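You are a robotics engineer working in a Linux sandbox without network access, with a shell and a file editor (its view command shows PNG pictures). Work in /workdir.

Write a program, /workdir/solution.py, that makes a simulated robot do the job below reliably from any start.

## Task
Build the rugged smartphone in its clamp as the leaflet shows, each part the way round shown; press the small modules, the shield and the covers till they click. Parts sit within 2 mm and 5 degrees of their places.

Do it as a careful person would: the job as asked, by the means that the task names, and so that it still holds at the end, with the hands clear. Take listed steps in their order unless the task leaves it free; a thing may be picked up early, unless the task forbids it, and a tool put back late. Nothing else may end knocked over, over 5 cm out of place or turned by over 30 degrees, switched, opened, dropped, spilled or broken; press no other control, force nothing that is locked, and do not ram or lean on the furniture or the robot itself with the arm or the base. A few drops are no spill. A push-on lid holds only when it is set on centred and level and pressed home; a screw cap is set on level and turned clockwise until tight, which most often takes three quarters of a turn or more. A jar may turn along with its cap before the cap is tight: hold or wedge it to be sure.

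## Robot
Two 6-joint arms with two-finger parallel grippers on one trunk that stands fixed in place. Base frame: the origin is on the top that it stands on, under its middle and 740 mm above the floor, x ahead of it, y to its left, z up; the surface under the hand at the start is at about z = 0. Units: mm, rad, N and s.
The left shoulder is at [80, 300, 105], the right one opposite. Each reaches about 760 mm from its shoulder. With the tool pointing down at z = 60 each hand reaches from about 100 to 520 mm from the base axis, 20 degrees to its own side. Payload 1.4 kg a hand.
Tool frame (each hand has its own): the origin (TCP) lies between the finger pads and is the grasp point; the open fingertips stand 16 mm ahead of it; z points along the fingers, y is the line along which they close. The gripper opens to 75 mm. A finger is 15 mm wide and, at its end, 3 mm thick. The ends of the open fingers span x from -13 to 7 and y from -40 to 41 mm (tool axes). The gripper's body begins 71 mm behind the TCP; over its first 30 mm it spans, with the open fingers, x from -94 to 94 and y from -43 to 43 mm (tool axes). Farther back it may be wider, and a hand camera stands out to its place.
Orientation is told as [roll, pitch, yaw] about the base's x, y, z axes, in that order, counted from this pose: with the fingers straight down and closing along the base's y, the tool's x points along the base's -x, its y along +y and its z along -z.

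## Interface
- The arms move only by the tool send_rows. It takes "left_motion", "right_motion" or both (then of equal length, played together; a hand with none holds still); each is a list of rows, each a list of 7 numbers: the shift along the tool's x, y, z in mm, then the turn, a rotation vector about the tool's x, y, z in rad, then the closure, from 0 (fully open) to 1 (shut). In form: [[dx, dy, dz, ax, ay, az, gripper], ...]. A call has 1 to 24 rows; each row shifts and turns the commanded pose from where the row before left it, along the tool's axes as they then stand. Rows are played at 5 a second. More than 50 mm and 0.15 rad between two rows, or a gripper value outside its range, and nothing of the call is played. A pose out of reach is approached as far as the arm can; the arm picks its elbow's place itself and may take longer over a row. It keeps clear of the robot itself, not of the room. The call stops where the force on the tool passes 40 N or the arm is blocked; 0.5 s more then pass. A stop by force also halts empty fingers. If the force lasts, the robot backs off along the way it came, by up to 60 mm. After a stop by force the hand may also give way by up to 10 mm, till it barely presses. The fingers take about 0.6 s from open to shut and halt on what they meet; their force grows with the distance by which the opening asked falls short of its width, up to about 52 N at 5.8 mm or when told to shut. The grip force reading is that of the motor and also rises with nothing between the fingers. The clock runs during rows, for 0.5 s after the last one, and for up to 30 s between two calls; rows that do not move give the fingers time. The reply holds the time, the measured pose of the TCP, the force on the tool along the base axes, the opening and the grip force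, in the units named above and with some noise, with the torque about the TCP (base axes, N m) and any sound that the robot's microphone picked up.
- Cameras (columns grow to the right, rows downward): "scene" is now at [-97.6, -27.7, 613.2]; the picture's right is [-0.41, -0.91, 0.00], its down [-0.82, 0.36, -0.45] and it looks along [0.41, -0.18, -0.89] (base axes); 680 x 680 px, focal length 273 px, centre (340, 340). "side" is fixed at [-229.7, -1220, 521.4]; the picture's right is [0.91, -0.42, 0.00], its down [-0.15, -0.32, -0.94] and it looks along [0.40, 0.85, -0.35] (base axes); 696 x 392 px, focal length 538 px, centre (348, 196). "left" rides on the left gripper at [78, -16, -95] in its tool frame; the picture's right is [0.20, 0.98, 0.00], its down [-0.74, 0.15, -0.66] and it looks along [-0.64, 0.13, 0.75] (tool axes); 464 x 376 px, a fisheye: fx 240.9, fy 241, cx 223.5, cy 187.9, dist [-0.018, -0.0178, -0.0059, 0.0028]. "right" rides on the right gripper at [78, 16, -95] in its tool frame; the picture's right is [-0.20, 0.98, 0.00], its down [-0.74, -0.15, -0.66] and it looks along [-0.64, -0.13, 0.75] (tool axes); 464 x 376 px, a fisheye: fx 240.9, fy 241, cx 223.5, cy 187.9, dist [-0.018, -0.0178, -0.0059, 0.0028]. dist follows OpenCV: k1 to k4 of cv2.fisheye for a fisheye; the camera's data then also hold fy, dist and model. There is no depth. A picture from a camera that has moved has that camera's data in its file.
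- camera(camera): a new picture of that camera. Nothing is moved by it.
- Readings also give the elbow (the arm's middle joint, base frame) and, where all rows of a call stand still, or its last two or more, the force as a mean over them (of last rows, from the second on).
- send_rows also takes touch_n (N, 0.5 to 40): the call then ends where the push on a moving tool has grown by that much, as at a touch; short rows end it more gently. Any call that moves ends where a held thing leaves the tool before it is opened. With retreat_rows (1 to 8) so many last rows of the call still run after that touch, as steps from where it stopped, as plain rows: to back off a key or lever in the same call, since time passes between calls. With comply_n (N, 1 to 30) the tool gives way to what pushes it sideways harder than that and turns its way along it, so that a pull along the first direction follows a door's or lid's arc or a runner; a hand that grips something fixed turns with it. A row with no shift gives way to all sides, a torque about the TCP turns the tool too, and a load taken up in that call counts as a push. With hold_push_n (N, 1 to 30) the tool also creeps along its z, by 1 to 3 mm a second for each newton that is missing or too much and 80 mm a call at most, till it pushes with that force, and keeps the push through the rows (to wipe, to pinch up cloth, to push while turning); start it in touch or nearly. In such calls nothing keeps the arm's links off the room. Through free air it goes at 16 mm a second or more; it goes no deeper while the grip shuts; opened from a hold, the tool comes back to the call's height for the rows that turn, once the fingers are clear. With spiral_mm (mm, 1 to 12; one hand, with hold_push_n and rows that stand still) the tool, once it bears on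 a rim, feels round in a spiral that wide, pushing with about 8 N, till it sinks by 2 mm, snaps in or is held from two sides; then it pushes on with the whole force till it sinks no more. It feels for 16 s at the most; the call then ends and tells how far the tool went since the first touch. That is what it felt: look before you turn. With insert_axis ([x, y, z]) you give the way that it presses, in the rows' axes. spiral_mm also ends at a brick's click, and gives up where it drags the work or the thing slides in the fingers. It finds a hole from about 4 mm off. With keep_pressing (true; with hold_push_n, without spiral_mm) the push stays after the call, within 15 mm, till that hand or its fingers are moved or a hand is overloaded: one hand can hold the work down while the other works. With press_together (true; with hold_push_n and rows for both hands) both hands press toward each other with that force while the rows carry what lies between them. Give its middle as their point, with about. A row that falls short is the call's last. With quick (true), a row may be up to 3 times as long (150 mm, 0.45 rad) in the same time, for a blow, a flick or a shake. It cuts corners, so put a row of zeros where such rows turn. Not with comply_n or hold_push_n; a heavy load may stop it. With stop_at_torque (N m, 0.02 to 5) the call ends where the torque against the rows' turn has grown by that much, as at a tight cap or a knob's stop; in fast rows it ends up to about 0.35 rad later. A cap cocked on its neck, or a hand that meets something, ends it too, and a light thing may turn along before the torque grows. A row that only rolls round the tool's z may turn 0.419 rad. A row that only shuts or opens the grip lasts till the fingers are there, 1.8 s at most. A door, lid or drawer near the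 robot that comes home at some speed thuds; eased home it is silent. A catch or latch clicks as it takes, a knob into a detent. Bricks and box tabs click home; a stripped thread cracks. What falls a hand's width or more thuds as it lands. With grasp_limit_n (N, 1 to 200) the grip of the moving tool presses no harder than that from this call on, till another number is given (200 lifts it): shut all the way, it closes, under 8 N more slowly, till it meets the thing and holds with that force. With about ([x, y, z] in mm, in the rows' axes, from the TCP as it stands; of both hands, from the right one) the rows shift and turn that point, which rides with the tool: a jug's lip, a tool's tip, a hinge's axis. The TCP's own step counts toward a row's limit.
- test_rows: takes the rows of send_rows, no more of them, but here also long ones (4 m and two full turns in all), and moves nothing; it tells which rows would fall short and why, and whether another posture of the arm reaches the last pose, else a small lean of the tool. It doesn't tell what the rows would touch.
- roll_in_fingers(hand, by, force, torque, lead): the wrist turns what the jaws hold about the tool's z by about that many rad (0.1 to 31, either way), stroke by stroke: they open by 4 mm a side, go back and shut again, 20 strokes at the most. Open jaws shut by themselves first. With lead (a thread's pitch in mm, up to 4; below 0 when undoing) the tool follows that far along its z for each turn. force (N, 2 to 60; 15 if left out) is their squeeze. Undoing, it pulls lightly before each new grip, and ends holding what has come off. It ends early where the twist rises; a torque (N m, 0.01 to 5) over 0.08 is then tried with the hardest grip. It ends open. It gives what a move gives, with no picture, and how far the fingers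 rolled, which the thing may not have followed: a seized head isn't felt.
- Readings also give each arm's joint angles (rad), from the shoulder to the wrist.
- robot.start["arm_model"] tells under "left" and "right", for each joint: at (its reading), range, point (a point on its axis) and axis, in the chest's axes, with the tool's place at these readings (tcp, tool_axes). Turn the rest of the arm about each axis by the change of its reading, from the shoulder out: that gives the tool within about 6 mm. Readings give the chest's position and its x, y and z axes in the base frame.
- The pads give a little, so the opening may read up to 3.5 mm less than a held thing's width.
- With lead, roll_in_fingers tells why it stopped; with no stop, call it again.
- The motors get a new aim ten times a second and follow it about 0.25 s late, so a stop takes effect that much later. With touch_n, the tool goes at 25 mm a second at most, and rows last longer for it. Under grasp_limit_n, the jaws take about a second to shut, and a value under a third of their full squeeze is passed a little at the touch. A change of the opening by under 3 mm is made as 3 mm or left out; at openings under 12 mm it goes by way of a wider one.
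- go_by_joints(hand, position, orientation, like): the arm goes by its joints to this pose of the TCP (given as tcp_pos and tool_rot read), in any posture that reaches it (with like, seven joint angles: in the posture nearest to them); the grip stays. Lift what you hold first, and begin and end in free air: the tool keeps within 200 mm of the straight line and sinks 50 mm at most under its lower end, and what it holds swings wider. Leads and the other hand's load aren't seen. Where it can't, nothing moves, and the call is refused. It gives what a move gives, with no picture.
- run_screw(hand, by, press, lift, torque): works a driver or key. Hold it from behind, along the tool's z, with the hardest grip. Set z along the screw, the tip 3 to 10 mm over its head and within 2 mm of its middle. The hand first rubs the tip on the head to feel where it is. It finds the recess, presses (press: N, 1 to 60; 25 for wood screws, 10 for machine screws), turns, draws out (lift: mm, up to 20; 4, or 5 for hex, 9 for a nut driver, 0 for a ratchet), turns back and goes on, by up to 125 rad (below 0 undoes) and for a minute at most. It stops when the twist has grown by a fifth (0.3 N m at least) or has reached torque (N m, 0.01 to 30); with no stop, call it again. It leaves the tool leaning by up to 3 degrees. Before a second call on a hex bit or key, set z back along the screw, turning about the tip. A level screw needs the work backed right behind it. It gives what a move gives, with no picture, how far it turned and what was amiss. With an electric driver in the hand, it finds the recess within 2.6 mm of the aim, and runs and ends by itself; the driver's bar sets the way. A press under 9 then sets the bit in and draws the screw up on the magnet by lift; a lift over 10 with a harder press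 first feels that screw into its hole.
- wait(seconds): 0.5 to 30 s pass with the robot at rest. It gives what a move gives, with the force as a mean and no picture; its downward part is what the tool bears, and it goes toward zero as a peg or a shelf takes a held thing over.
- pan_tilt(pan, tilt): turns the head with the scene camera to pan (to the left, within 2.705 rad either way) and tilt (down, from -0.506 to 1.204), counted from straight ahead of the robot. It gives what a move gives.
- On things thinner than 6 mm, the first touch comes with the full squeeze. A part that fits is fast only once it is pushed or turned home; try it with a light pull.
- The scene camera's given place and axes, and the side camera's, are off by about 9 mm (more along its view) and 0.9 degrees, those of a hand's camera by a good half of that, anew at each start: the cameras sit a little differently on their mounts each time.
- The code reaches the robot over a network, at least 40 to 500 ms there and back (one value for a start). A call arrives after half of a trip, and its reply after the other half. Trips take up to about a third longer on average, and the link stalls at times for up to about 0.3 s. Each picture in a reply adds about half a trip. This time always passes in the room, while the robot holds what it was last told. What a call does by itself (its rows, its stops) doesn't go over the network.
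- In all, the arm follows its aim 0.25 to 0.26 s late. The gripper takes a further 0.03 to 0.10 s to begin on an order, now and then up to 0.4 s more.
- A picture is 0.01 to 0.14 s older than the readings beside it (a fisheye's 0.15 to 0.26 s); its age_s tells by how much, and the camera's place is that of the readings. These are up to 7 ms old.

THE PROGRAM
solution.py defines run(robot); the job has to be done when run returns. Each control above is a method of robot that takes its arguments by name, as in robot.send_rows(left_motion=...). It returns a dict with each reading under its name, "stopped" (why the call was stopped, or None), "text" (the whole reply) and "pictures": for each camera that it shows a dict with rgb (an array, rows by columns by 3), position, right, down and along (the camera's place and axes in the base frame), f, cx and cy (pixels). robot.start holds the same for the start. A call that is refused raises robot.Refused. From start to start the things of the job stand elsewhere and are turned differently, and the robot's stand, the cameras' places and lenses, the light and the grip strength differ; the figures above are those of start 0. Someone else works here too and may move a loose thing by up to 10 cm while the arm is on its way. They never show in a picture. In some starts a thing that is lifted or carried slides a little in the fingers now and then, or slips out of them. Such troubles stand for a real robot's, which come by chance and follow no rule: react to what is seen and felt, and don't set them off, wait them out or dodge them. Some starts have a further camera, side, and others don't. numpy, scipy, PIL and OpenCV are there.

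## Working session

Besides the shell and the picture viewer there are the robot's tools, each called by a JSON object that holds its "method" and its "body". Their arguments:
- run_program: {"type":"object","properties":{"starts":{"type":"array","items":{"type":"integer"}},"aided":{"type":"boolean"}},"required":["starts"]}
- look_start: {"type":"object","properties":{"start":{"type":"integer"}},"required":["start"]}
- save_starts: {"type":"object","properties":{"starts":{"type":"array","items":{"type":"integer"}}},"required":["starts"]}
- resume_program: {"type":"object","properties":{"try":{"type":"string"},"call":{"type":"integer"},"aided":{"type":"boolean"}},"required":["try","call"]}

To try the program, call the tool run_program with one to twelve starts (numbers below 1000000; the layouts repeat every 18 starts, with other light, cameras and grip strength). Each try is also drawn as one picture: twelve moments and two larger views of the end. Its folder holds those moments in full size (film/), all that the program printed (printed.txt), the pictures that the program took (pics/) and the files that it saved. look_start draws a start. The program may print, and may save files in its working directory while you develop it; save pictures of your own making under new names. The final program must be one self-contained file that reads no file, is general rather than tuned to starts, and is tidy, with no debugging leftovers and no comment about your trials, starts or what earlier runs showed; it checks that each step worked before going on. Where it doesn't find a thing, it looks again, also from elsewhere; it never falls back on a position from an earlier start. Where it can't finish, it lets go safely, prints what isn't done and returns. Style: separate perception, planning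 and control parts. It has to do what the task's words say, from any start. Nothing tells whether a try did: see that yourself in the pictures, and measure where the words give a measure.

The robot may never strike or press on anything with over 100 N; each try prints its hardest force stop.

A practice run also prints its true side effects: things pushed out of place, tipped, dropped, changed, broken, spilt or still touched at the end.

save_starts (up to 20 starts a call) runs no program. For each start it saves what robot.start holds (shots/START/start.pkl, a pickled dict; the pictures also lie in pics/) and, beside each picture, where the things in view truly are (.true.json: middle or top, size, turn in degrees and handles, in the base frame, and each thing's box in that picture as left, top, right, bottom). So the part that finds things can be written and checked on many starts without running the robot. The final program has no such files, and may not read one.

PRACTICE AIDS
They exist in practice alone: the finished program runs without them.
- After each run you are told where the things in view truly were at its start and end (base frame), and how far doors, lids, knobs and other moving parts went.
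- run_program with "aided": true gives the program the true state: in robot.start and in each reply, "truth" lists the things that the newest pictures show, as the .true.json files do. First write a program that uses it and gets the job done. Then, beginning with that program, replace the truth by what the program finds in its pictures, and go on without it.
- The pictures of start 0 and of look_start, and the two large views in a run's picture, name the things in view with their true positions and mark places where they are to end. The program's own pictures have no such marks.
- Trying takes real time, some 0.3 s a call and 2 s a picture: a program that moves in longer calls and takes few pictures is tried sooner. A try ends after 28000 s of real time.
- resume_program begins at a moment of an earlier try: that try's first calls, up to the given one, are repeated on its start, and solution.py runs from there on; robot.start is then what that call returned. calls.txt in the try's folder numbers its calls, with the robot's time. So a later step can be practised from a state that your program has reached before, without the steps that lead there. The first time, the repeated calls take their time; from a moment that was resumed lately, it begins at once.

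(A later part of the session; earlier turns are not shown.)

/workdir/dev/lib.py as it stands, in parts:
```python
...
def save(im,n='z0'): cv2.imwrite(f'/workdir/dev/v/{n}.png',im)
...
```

{"method": "run_program", "body": {"starts": [2016,2017,2018,2019,2020,2021,2022,2023,2024]}}

```text
start 2016: the program ran to its end; ended at 1127 s after 698 calls; force stops 0; side effects: none; picture: runs/051_start2016/film.png
truly, at the start (base frame, mm): green main board middle [193.0, 18.0, 4.0], turned 5.0 degrees; silver battery middle [109.0, 69.0, 5.0], turned 41.0 degrees; large black camera middle [351.0, -106.0, 4.0], turned -136.0 degrees; gold camera middle [322.0, 42.0, 4.0], turned 40.0 degrees; small teal camera middle [164.0, -233.0, 4.0], turned -169.0 degrees; white earpiece middle [374.0, -7.0, 4.0], turned -77.0 degrees; loudspeaker middle [355.0, -204.0, 4.0], turned -64.0 degrees; blue charging module middle [355.0, -276.0, 4.0], turned -103.0 degrees; yellow card reader middle [244.0, -436.0, 3.0], turned -24.0 degrees; silver buzzer middle [186.0, -473.0, 3.0], turned 51.0 degrees; red headphone jack middle [187.0, -87.0, 4.0], turned -59.0 degrees; black camera cover middle [378.0, -391.0, 7.0], turned 180.0 degrees; grey speaker cover middle [278.0, -334.0, 7.0], turned -164.0 degrees; orange battery door middle [174.0, -348.0, 7.0], turned 157.0 degrees; copper shield middle [172.0, 164.0, 3.0], turned 75.0 degrees; leaflet middle [511.0, -123.0, 133.0], turned -91.0 degrees
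truly, at the end (base frame, mm): green main board middle [275.0, -57.0, 22.0], turned -90.0 degrees; silver battery middle [275.0, -103.0, 23.0], turned -90.0 degrees; large black camera middle [298.0, -32.0, 23.0], turned -180.0 degrees; gold camera middle [278.0, -32.0, 23.0], turned 0.0 degrees; small teal camera middle [262.0, -32.0, 23.0], turned 90.0 degrees; white earpiece middle [247.0, -32.0, 22.0], turned -90.0 degrees; loudspeaker middle [295.0, -156.0, 22.0], turned -90.0 degrees; blue charging module middle [268.0, -170.0, 22.0], turned 90.0 degrees; yellow card reader middle [270.0, -146.0, 21.0], turned -89.0 degrees; silver buzzer middle [249.0, -147.0, 21.0], turned 90.0 degrees; red headphone jack middle [248.0, -169.0, 22.0], turned 90.0 degrees; black camera cover middle [275.0, -46.0, 28.0], turned -90.0 degrees; grey speaker cover middle [275.0, -157.0, 28.0], turned -90.0 degrees; orange battery door middle [275.0, -103.0, 28.0], turned 90.0 degrees; copper shield middle [268.0, -57.0, 24.0], turned 90.0 degrees; leaflet middle [511.0, -123.0, 133.0], turned -91.0 degrees
The phone is built.

start 2017: the program ran to its end; ended at 984 s after 677 calls; force stops 0; side effects: none; picture: runs/051_start2017/film.png
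truly, at the start (base frame, mm): green main board middle [128.0, 168.0, 4.0], turned 86.0 degrees; silver battery middle [303.0, 325.0, 5.0], turned 86.0 degrees; large black camera middle [377.0, 208.0, 4.0], turned -62.0 degrees; gold camera middle [219.0, 167.0, 4.0], turned 7.0 degrees; small teal camera middle [385.0, 63.0, 4.0], turned 86.0 degrees; white earpiece middle [298.0, 137.0, 4.0], turned 38.0 degrees; loudspeaker middle [179.0, 75.0, 4.0], turned 15.0 degrees; blue charging module middle [272.0, -253.0, 4.0], turned -155.0 degrees; yellow card reader middle [220.0, -312.0, 3.0], turned -167.0 degrees; silver buzzer middle [170.0, -59.0, 3.0], turned 61.0 degrees; red headphone jack middle [359.0, 23.0, 4.0], turned 16.0 degrees; black camera cover middle [311.0, -165.0, 7.0], turned 8.0 degrees; grey speaker cover middle [324.0, -372.0, 7.0], turned 87.0 degrees; orange battery door middle [187.0, -231.0, 7.0], turned 131.0 degrees; copper shield middle [199.0, 293.0, 3.0], turned 34.0 degrees; leaflet middle [524.0, 0.0, 133.0], turned -90.0 degrees
truly, at the end (base frame, mm): green main board middle [275.0, 43.0, 22.0], turned -90.0 degrees; silver battery middle [275.0, -3.0, 23.0], turned -90.0 degrees; large black camera middle [298.0, 68.0, 23.0], turned -90.0 degrees; gold camera middle [278.0, 68.0, 23.0], turned 89.0 degrees; small teal camera middle [262.0, 68.0, 23.0], turned 90.0 degrees; white earpiece middle [247.0, 68.0, 22.0], turned 89.0 degrees; loudspeaker middle [295.0, -56.0, 22.0], turned -90.0 degrees; blue charging module middle [268.0, -70.0, 22.0], turned -90.0 degrees; yellow card reader middle [270.0, -46.0, 21.0], turned 90.0 degrees; silver buzzer middle [249.0, -47.0, 21.0], turned 90.0 degrees; red headphone jack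 middle [248.0, -69.0, 22.0], turned -90.0 degrees; black camera cover middle [275.0, 54.0, 28.0], turned -90.0 degrees; grey speaker cover middle [275.0, -57.0, 28.0], turned -90.0 degrees; orange battery door middle [275.0, -3.0, 28.0], turned -90.0 degrees; copper shield middle [268.0, 43.0, 24.0], turned 90.0 degrees
Setback: no good grip on the green main board.
The phone is built.

start 2018: the program ran to its end; ended at 1409 s after 910 calls; force stops 0; side effects: none; picture: runs/051_start2018/film.png
truly, at the start (base frame, mm): green main board middle [306.0, 23.0, 4.0], turned -35.0 degrees; silver battery middle [378.0, 258.0, 5.0], turned 152.0 degrees; large black camera middle [427.0, 456.0, 4.0], turned 39.0 degrees; gold camera middle [435.0, 54.0, 4.0], turned -167.0 degrees; small teal camera middle [219.0, 19.0, 4.0], turned -147.0 degrees; white earpiece middle [227.0, 457.0, 4.0], turned 57.0 degrees; loudspeaker middle [447.0, 108.0, 4.0], turned 142.0 degrees; blue charging module middle [370.0, -94.0, 4.0], turned -178.0 degrees; yellow card reader middle [440.0, -36.0, 3.0], turned -139.0 degrees; silver buzzer middle [221.0, 102.0, 3.0], turned 122.0 degrees; red headphone jack middle [306.0, 215.0, 4.0], turned 79.0 degrees; black camera cover middle [186.0, -127.0, 7.0], turned 48.0 degrees; grey speaker cover middle [378.0, -183.0, 7.0], turned -151.0 degrees; orange battery door middle [411.0, -294.0, 7.0], turned -153.0 degrees; copper shield middle [259.0, 219.0, 3.0], turned -20.0 degrees; leaflet middle [600.0, -20.0, 133.0], turned -92.0 degrees
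truly, at the end (base frame, mm): green main board middle [375.0, 93.0, 22.0], turned -90.0 degrees; silver battery middle [375.0, 47.0, 23.0], turned -90.0 degrees; large black camera middle [398.0, 118.0, 23.0], turned 180.0 degrees; gold camera middle [378.0, 118.0, 23.0], turned 180.0 degrees; small teal camera middle [362.0, 118.0, 23.0], turned 180.0 degrees; white earpiece middle [347.0, 118.0, 22.0], turned -90.0 degrees; loudspeaker middle [395.0, -6.0, 22.0], turned -90.0 degrees; blue charging module middle [368.0, -20.0, 22.0], turned -90.0 degrees; yellow card reader middle [370.0, 4.0, 21.0], turned 90.0 degrees; silver buzzer middle [349.0, 3.0, 21.0], turned 90.0 degrees; red headphone jack middle [348.0, -19.0, 22.0], turned 89.0 degrees; black camera cover middle [375.0, 104.0, 28.0], turned -90.0 degrees; grey speaker cover middle [375.0, -7.0, 28.0], turned -90.0 degrees; orange battery door middle [375.0, 47.0, 28.0], turned -90.0 degrees; copper shield middle [368.0, 93.0, 24.0], turned 90.0 degrees
Setback: the orange battery door did not go in.
The phone is built.

start 2019: the program ran to its end; ended at 1764 s after 1391 calls; force stops 0; side effects: none; picture: runs/051_start2019/film.png
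truly, at the start (base frame, mm): green main board middle [514.0, 317.0, 4.0], turned 96.0 degrees; silver battery middle [192.0, 316.0, 5.0], turned 25.0 degrees; large black camera middle [171.0, 51.0, 4.0], turned -134.0 degrees; gold camera middle [279.0, 176.0, 4.0], turned 75.0 degrees; small teal camera middle [347.0, 210.0, 4.0], turned -114.0 degrees; white earpiece middle [443.0, -44.0, 4.0], turned -134.0 degrees; loudspeaker middle [487.0, -295.0, 4.0], turned -160.0 degrees; blue charging module middle [465.0, 123.0, 4.0], turned 169.0 degrees; yellow card reader middle [452.0, -7.0, 3.0], turned -104.0 degrees; silver buzzer middle [465.0, -89.0, 3.0], turned 179.0 degrees; red headphone jack middle [293.0, 306.0, 4.0], turned 41.0 degrees; black camera cover middle [311.0, -327.0, 7.0], turned 62.0 degrees; grey speaker cover middle [192.0, -179.0, 7.0], turned -36.0 degrees; orange battery door middle [381.0, -176.0, 7.0], turned -24.0 degrees; copper shield middle [363.0, 266.0, 3.0], turned -39.0 degrees; leaflet middle [615.0, 31.0, 133.0], turned -89.0 degrees
truly, at the end (base frame, mm): green main board middle [424.0, 279.0, 4.0], turned 137.0 degrees; silver battery middle [192.0, 316.0, 5.0], turned 25.0 degrees; large black camera middle [398.0, 118.0, 23.0], turned 91.0 degrees; gold camera middle [378.0, 118.0, 23.0], turned 0.0 degrees; small teal camera middle [362.0, 118.0, 23.0], turned 180.0 degrees; white earpiece middle [347.0, 118.0, 22.0], turned -90.0 degrees; loudspeaker middle [487.0, -295.0, 4.0], turned -160.0 degrees; blue charging module middle [465.0, 123.0, 4.0], turned 169.0 degrees; yellow card reader middle [452.0, -7.0, 3.0], turned -104.0 degrees; silver buzzer middle [465.0, -89.0, 3.0], turned 179.0 degrees;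 red headphone jack middle [293.0, 306.0, 4.0], turned 41.0 degrees; black camera cover middle [311.0, -327.0, 7.0], turned 62.0 degrees; grey speaker cover middle [192.0, -179.0, 7.0], turned -36.0 degrees; orange battery door middle [381.0, -176.0, 7.0], turned -24.0 degrees; copper shield middle [267.0, 88.0, 3.0], turned -153.0 degrees
Setback: the copper shield is not where it was.
Setback: no good grip on the copper shield.
Setback: the copper shield did not go in.
Setback: the copper shield did not go in.
Setback: the copper shield is not where it was.
Setback: the copper shield did not go in.
Setback: the copper shield did not go in.
Setback: the copper shield did not go in.
Setback: the copper shield did not go in.
Setback: the copper shield did not go in.
Setback: the copper shield did not go in.
Stopped: the copper shield would not go into its place.
Not done: copper shield; red headphone jack; blue charging module; loudspeaker; silver buzzer; yellow card reader; silver battery; black camera cover; grey speaker cover; orange battery door.

start 2020: the program ran to its end; ended at 1108 s after 791 calls; force stops 0; side effects: none; picture: runs/051_start2020/film.png
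truly, at the start (base frame, mm): green main board middle [253.0, 162.0, 4.0], turned 46.0 degrees; silver battery middle [376.0, 225.0, 5.0], turned 105.0 degrees; large black camera middle [225.0, 97.0, 4.0], turned -171.0 degrees; gold camera middle [482.0, 27.0, 4.0], turned 28.0 degrees; small teal camera middle [224.0, 316.0, 4.0], turned 154.0 degrees; white earpiece middle [467.0, 163.0, 4.0], turned -58.0 degrees; loudspeaker middle [390.0, -232.0, 4.0], turned 153.0 degrees; blue charging module middle [415.0, -187.0, 4.0], turned -98.0 degrees; yellow card reader middle [502.0, -212.0, 3.0], turned 102.0 degrees; silver buzzer middle [275.0, -25.0, 3.0], turned -161.0 degrees; red headphone jack middle [364.0, 163.0, 4.0], turned 131.0 degrees; black camera cover middle [484.0, -318.0, 7.0], turned -151.0 degrees; grey speaker cover middle [236.0, -320.0, 7.0], turned -54.0 degrees; orange battery door middle [202.0, -198.0, 7.0], turned -25.0 degrees; copper shield middle [339.0, 112.0, 3.0], turned -89.0 degrees; leaflet middle [607.0, 26.0, 133.0], turned -90.0 degrees
truly, at the end (base frame, mm): silver battery middle [375.0, -53.0, 23.0], turned -90.0 degrees; gold camera middle [378.0, 18.0, 23.0], turned 90.0 degrees; loudspeaker middle [395.0, -106.0, 22.0], turned 91.0 degrees; blue charging module middle [368.0, -120.0, 22.0], turned -90.0 degrees; yellow card reader middle [370.0, -96.0, 21.0], turned -179.0 degrees; silver buzzer middle [349.0, -97.0, 21.0], turned -90.0 degrees; red headphone jack middle [348.0, -119.0, 22.0], turned -90.0 degrees; black camera cover middle [375.0, 4.0, 28.0], turned -90.0 degrees; grey speaker cover middle [375.0, -107.0, 28.0], turned -90.0 degrees; orange battery door middle [375.0, -53.0, 28.0], turned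 -90.0 degrees; copper shield middle [368.0, -7.0, 24.0], turned -90.0 degrees
Setback: the silver battery slipped out of the fingers.
Setback: the silver battery slipped out of the fingers.
Setback: the orange battery door did not go in.
The phone is built.

start 2021: the program ran to its end; ended at 1556 s after 1331 calls; force stops 1, the hardest at 40 N; side effects: none; picture: runs/051_start2021/film.png
truly, at the start (base frame, mm): green main board middle [282.0, 366.0, 4.0], turned 103.0 degrees; silver battery middle [337.0, 502.0, 5.0], turned -130.0 degrees; large black camera middle [127.0, 163.0, 4.0], turned 102.0 degrees; gold camera middle [167.0, 192.0, 4.0], turned 34.0 degrees; small teal camera middle [429.0, 232.0, 4.0], turned 173.0 degrees; white earpiece middle [218.0, 154.0, 4.0], turned -131.0 degrees; loudspeaker middle [206.0, -215.0, 4.0], turned 161.0 degrees; blue charging module middle [153.0, -214.0, 4.0], turned 69.0 degrees; yellow card reader middle [198.0, -162.0, 3.0], turned 98.0 degrees; silver buzzer middle [251.0, 136.0, 3.0], turned -176.0 degrees; red headphone jack middle [375.0, 261.0, 4.0], turned -44.0 degrees; black camera cover middle [313.0, -147.0, 7.0], turned -74.0 degrees; grey speaker cover middle [64.0, 108.0, 7.0], turned 0.0 degrees; orange battery door middle [223.0, -48.0, 7.0], turned 165.0 degrees; copper shield middle [388.0, 67.0, 3.0], turned 10.0 degrees; leaflet middle [562.0, 24.0, 133.0], turned -91.0 degrees
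truly, at the end (base frame, mm): green main board middle [404.0, 144.0, 4.0], turned -63.0 degrees; silver battery middle [337.0, 502.0, 5.0], turned -130.0 degrees; large black camera middle [348.0, 168.0, 23.0], turned 0.0 degrees; gold camera middle [328.0, 168.0, 23.0], turned 0.0 degrees; small teal camera middle [312.0, 168.0, 23.0], turned 90.0 degrees; white earpiece middle [297.0, 168.0, 22.0], turned -90.0 degrees; loudspeaker middle [206.0, -215.0, 4.0], turned 161.0 degrees; blue charging module middle [153.0, -214.0, 4.0], turned 69.0 degrees; yellow card reader middle [198.0, -162.0, 3.0], turned 98.0 degrees; silver buzzer middle [251.0, 136.0, 3.0], turned -176.0 degrees; red headphone jack middle [375.0, 261.0, 4.0], turned -44.0 degrees; black camera cover middle [313.0, -147.0, 7.0], turned -74.0 degrees; grey speaker cover middle [64.0, 108.0, 7.0], turned 0.0 degrees; orange battery door middle [223.0, -48.0, 7.0], turned 165.0 degrees; copper shield middle [318.0, 136.0, 22.0], turned 89.0 degrees
Setback: the copper shield did not go in.
Setback: the copper shield did not go in.
Setback: the copper shield did not go in.
Setback: no good grip on the copper shield.
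Setback: the copper shield did not go in.
Setback: the copper shield did not go in.
Setback: the copper shield did not go in.
Stopped: the copper shield would not go into its place.
Not done: copper shield; red headphone jack; blue charging module; loudspeaker; silver buzzer; yellow card reader; silver battery; black camera cover; grey speaker cover; orange battery door.

start 2022: the program ran to its end; ended at 1131 s after 692 calls; force stops 0; side effects: none; picture: runs/051_start2022/film.png
truly, at the start (base frame, mm): green main board middle [232.0, 315.0, 4.0], turned -167.0 degrees; silver battery middle [352.0, 315.0, 5.0], turned -125.0 degrees; large black camera middle [481.0, 213.0, 4.0], turned 89.0 degrees; gold camera middle [144.0, 19.0, 4.0], turned 41.0 degrees; small teal camera middle [516.0, 274.0, 4.0], turned 113.0 degrees; white earpiece middle [234.0, 384.0, 4.0], turned 19.0 degrees; loudspeaker middle [97.0, -185.0, 4.0], turned -16.0 degrees; blue charging module middle [382.0, -113.0, 4.0], turned 99.0 degrees; yellow card reader middle [178.0, -171.0, 3.0], turned -137.0 degrees; silver buzzer middle [225.0, 181.0, 3.0], turned -137.0 degrees; red headphone jack middle [385.0, 227.0, 4.0], turned 63.0 degrees; black camera cover middle [352.0, -277.0, 7.0], turned -178.0 degrees; grey speaker cover middle [128.0, -81.0, 7.0], turned -104.0 degrees; orange battery door middle [252.0, -395.0, 7.0], turned 121.0 degrees; copper shield middle [409.0, -42.0, 3.0], turned -91.0 degrees; leaflet middle [549.0, -58.0, 133.0], turned -88.0 degrees
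truly, at the end (base frame, mm): green main board middle [325.0, 43.0, 22.0], turned -90.0 degrees; silver battery middle [325.0, -3.0, 23.0], turned -90.0 degrees; large black camera middle [348.0, 68.0, 23.0], turned 0.0 degrees; gold camera middle [328.0, 68.0, 23.0], turned 90.0 degrees; small teal camera middle [312.0, 68.0, 23.0], turned 180.0 degrees; white earpiece middle [297.0, 68.0, 22.0], turned -90.0 degrees; loudspeaker middle [345.0, -56.0, 22.0], turned -90.0 degrees; blue charging module middle [318.0, -70.0, 22.0], turned 90.0 degrees; yellow card reader middle [320.0, -46.0, 21.0], turned -180.0 degrees; silver buzzer middle [299.0, -47.0, 21.0], turned 90.0 degrees; red headphone jack middle [298.0, -69.0, 22.0], turned -90.0 degrees; black camera cover middle [325.0, 54.0, 28.0], turned -90.0 degrees; grey speaker cover middle [325.0, -57.0, 28.0], turned -90.0 degrees; orange battery door middle [325.0, -3.0, 28.0], turned 90.0 degrees; copper shield middle [318.0, 43.0, 24.0], turned -90.0 degrees
Setback: no good grip on the small teal camera.
The phone is built.

start 2023: the program ran to its end; ended at 1234 s after 799 calls; force stops 0; side effects: none; picture: runs/051_start2023/film.png
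truly, at the start (base frame, mm): green main board middle [223.0, -198.0, 4.0], turned -106.0 degrees; silver battery middle [97.0, -51.0, 5.0], turned -173.0 degrees; large black camera middle [275.0, 36.0, 4.0], turned -110.0 degrees; gold camera middle [353.0, 112.0, 4.0], turned 3.0 degrees; small teal camera middle [426.0, -57.0, 4.0], turned -7.0 degrees; loudspeaker middle [239.0, -510.0, 4.0], turned 81.0 degrees; blue charging module middle [399.0, -258.0, 4.0], turned 22.0 degrees; yellow card reader middle [300.0, -535.0, 3.0], turned -68.0 degrees; silver buzzer middle [350.0, 1.0, 3.0], turned 96.0 degrees; red headphone jack middle [159.0, -327.0, 4.0], turned -45.0 degrees; black camera cover middle [412.0, -486.0, 7.0], turned -109.0 degrees; grey speaker cover middle [91.0, -465.0, 7.0], turned 27.0 degrees; orange battery door middle [390.0, -670.0, 7.0], turned 140.0 degrees; copper shield middle [189.0, -39.0, 3.0], turned -64.0 degrees; leaflet middle [574.0, -200.0, 133.0], turned -90.0 degrees
truly, at the end (base frame, mm): green main board middle [325.0, -157.0, 22.0], turned -90.0 degrees; silver battery middle [325.0, -203.0, 23.0], turned -90.0 degrees; large black camera middle [348.0, -132.0, 23.0], turned 0.0 degrees; gold camera middle [328.0, -132.0, 23.0], turned -90.0 degrees; small teal camera middle [312.0, -132.0, 23.0], turned -90.0 degrees; white earpiece middle [297.0, -132.0, 22.0], turned 90.0 degrees; loudspeaker middle [345.0, -256.0, 22.0], turned 90.0 degrees; blue charging module middle [318.0, -270.0, 22.0], turned -90.0 degrees; yellow card reader middle [320.0, -246.0, 21.0], turned 0.0 degrees; red headphone jack middle [298.0, -269.0, 22.0], turned -90.0 degrees; black camera cover middle [325.0, -146.0, 28.0],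 turned -90.0 degrees; grey speaker cover middle [325.0, -257.0, 28.0], turned -90.0 degrees; orange battery door middle [325.0, -203.0, 28.0], turned 90.0 degrees; copper shield middle [318.0, -157.0, 24.0], turned -90.0 degrees; leaflet middle [574.0, -200.0, 133.0], turned -90.0 degrees
Setback: the silver battery slipped out of the fingers.
Setback: the silver battery slipped out of the fingers.
The phone is built.

start 2024: the program ran to its end; ended at 1538 s after 885 calls; force stops 0; side effects: none; picture: runs/051_start2024/film.png
truly, at the start (base frame, mm): green main board middle [135.0, -24.0, 4.0], turned -39.0 degrees; silver battery middle [237.0, 269.0, 5.0], turned 5.0 degrees; large black camera middle [295.0, 190.0, 4.0], turned 169.0 degrees; gold camera middle [429.0, -60.0, 4.0], turned -26.0 degrees; white earpiece middle [114.0, 127.0, 4.0], turned -83.0 degrees; loudspeaker middle [407.0, -425.0, 4.0], turned 147.0 degrees; blue charging module middle [297.0, -320.0, 4.0], turned -149.0 degrees; yellow card reader middle [211.0, -46.0, 3.0], turned -19.0 degrees; silver buzzer middle [385.0, -200.0, 3.0], turned 86.0 degrees; red headphone jack middle [413.0, 65.0, 4.0], turned -22.0 degrees; black camera cover middle [388.0, -283.0, 7.0], turned 146.0 degrees; grey speaker cover middle [272.0, -224.0, 7.0], turned 173.0 degrees; orange battery door middle [223.0, -372.0, 7.0], turned -145.0 degrees; copper shield middle [62.0, 56.0, 3.0], turned 104.0 degrees; leaflet middle [570.0, -47.0, 133.0], turned -89.0 degrees
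truly, at the end (base frame, mm): green main board middle [325.0, -7.0, 22.0], turned -90.0 degrees; silver battery middle [325.0, -53.0, 23.0], turned -90.0 degrees; large black camera middle [348.0, 18.0, 23.0], turned 0.0 degrees; gold camera middle [329.0, 18.0, 23.0], turned -90.0 degrees; small teal camera middle [312.0, 18.0, 23.0], turned 180.0 degrees; white earpiece middle [297.0, 18.0, 22.0], turned -90.0 degrees; loudspeaker middle [345.0, -106.0, 22.0], turned 90.0 degrees; blue charging module middle [318.0, -120.0, 22.0], turned 90.0 degrees; yellow card reader middle [320.0, -96.0, 21.0], turned -89.0 degrees; silver buzzer middle [299.0, -97.0, 21.0], turned -90.0 degrees; black camera cover middle [325.0, 4.0, 28.0], turned -90.0 degrees; grey speaker cover middle [325.0, -107.0, 28.0], turned -90.0 degrees; orange battery door middle [325.0, -53.0, 28.0], turned -90.0 degrees; copper shield middle [318.0, -7.0, 24.0], turned 90.0 degrees
Setback: the blue charging module did not go in.
Setback: the silver battery slipped out of the fingers.
The phone is built.
```

```bash
cd /workdir && cmp solution.py dev/clean_v3.py && echo v3 && cat > dev/mont.py <<'E'
import glob,sys
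from PIL import Image,ImageDraw
run,a,b,out=sys.argv[1],int(sys.argv[2]),int(sys.argv[3]),sys.argv[4]
n=lambda f:int(f.split('/')[-1].split('_')[0])
fs=[f for f in sorted(glob.glob(f'/workdir/runs/{run}/pics/*_[lr]*.png'),key=n) if a<=n(f)<=b]
print(len(fs),n(fs[0]),n(fs[-1]))
fs=fs[:40]
W=Image.new('RGB',(8*225,((len(fs)+7)//8)*195))
for i,f in enumerate(fs):
    im=Image.open(f).convert('RGB').crop((150,85,300,215)).resize((225,195),Image.LANCZOS)
    ImageDraw.Draw(im).text((2,2),f.split('/')[-1][:-4],fill='red'); W.paste(im,((i%8)*225,(i//8)*195))
W.save(f'/workdir/pics/{out}.png')
E
for s in 2019 2021; do ls runs/051_start$s/pics | grep png | sort -n | sed 's/.png//; s/_left/l/; s/_right/r/' | tr '\n' ' ' | cut -c1-1500; echo; done
```

```text
v3
000l 000r 000_scene 000_side 006_scene 008l 011l 013l 016l 020r 022r 025r 027r 031r 036r 041r 049l 052l 056l 060l 064r 070l 072l 075l 079l 083l 086l 090l 093l 096l 104l 109l 111l 114l 120l 122l 125l 127l 129l 135l 141r 143r 150r 156r 158r 161r 169r 176l 178l 184l 190l 192l 195l 197l 203l 208l 213l 215l 217l 227l 230l 232l 235l 237l 248l 251l 253l 260l 263l 265l 269l 272l 274l 279l 282l 285l 289l 292l 294l 297l 304l 306l 309l 311l 313l 321l 336l 339l 342l 349l 351l 354l 356l 363l 379l 383l 387l 394l 400l 403l 405l 418l 420l 422l 427l 431l 437l 439l 441l 444l 450l 452l 457l 460l 467l 469l 472l 480l 486l 488l 490l 497l 499l 501l 503l 508l 513l 515l 518l 522l 527l 529l 532l 537l 544l 559l 562l 571l 575l 577l 579l 584l 586l 588l 592l 596l 609l 624l 627l 629l 633l 635l 637l 639l 642l 644l 647l 654l 656l 659l 661l 663l 668l 670l 672l 675l 681l 683l 685l 688l 697l 699l 702l 710l 714l 716l 718l 723l 725l 728l 730l 732l 747l 761l 764l 767l 772l 788l 793l 796l 798l 801l 804l 806l 808l 814l 820l 829l 831l 836l 839l 847l 850l 855l 860l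 868l 870l 872l 880l 884l 886l 889l 894l 896l 899l 902l 909l 915l 917l 921l 923l 935l 937l 941l 943l 948l 950l 952l 961l 965l 967l 970l 983l 985l 987l 989l 996l 1001l 1017l 1021l 1024l 1033l 1035l 1039l 1046l 1054l 1056l 1058l 1066l 1071l 1073l 1075l 1082l 1085l 1088l 1090l 1092l 1109l 1111l 1114l 1117l 1122l 1124l 1129l 1133l 1144l 1158l 1163l 1178l 1181l 1203l 1206l 1208l 1211l 1213l 1215l 1217l 1220l 1224l 1229l 1231l 1234l 1243l 1254l 1269l 1273l 1276l 1

000l 000r 000_scene 000_side 006_scene 008l 011l 013l 016l 020r 022r 025r 027r 031r 034r 039r 044l 046l 050l 055r 058r 061r 069l 071l 073l 083l 086l 090l 093l 095l 104l 108l 110l 114l 121l 124l 126l 128l 135l 149l 153l 156l 159l 161l 167l 173l 175l 178l 180l 182l 187l 192l 194l 196l 201l 204l 206l 208l 210l 218l 222l 224l 227l 229l 231l 235l 237l 239l 244l 247l 252l 254l 257l 261l 263l 265l 268l 273l 283l 285l 288l 292l 301l 303l 306l 314l 318l 320l 323l 330l 334l 336l 339l 346l 348l 351l 353l 355l 360l 362l 366l 369l 374l 376l 379l 385l 391l 393l 395l 404l 409l 411l 413l 418l 420l 424l 426l 428l 433l 435l 438l 441l 447l 449l 452l 456l 467l 469l 472l 480l 485l 487l 490l 496l 498l 500l 502l 505l 520l 522l 526l 528l 538l 551l 554l 557l 567l 581l 584l 598l 601l 613l 617l 619l 627l 630l 633l 636l 638l 640l 642l 647l 658l 669l 672l 676l 682l 684l 688l 691l 702l 704l 706l 713l 718l 720l 722l 736l 738l 742l 744l 746l 755l 757l 760l 762l 769l 781l 785l 801l 804l 816l 819l 822l 825l 827l 829l 831l 833l 836l 839l 846l 851l 853l 856l 859l 871l 873l 876l 879l 891l 893l 897l 905l 909l 911l 913l 919l 921l 923l 925l 934l 942l 944l 946l 950l 954l 966l 969l 975l 980l 991l 995l 1013l 1016l 1018l 1020l 1022l 1024l 1026l 1028l 1034l 1039l 1053l 1056l 1059l 1065l 1078l 1082l 1095l 1098l 1101l 1105l 1118l 1120l 1122l 1124l 1126l 1137l 1139l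 1143l 1145l 1155l 1167l 1170l 1172l 1179l 1193l 1197l 1199l 1201l 1203l 1205l 1208l 1210l 1215l 1226l 1236l 1239l 1241l 1257l 1271l 1274l 1276l 1278l 1280l 128
```

View /workdir/runs/051_start2021/film.png

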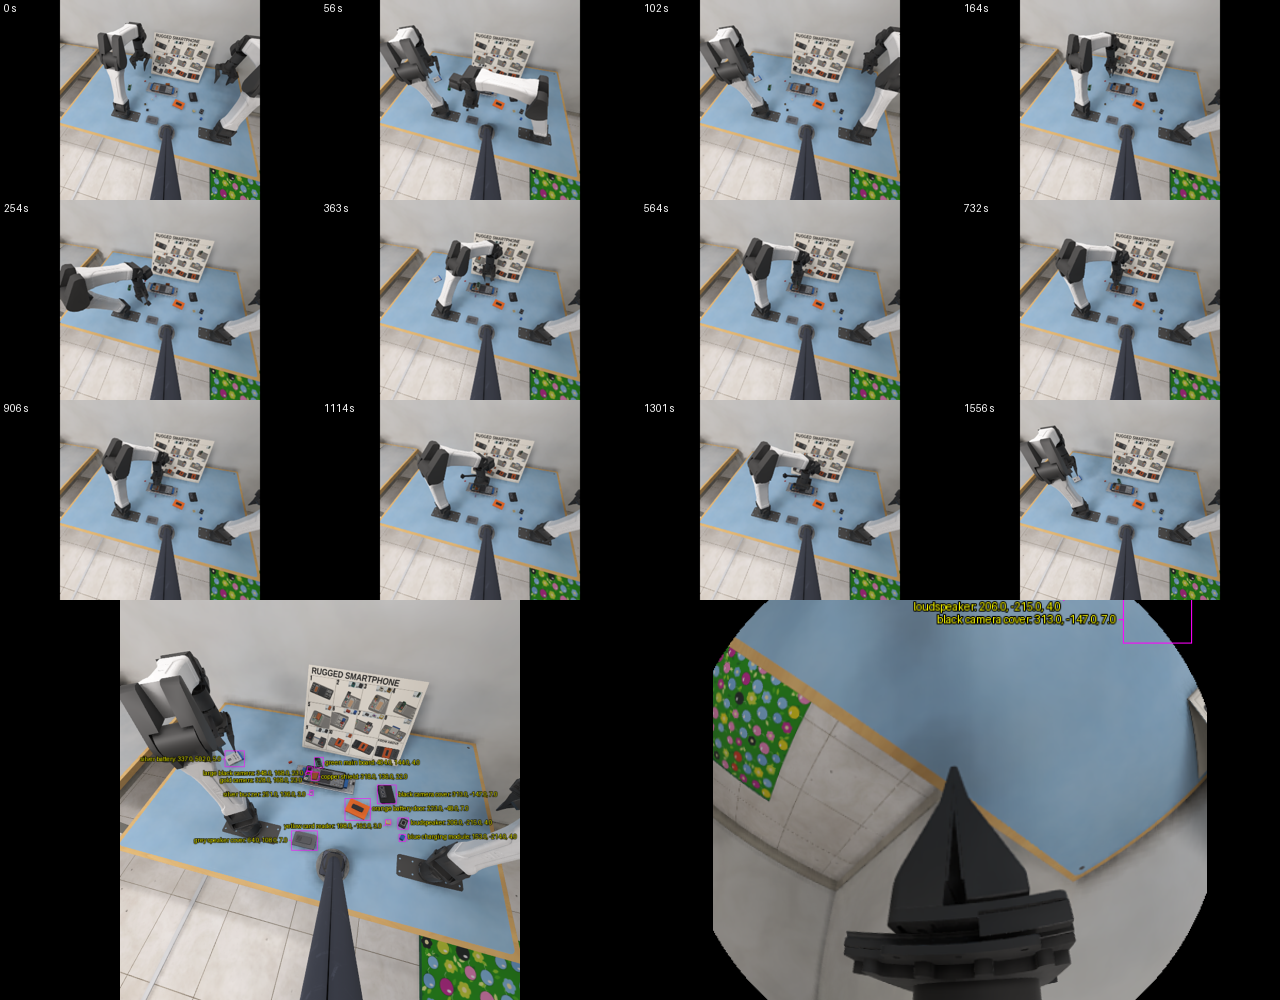

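```bash
cd /workdir && python dev/mont.py 051_start2021 336 455 m1 && python dev/mont.py 051_start2019 427 575 m2
```

```text
34 336 452
35 427 575
```

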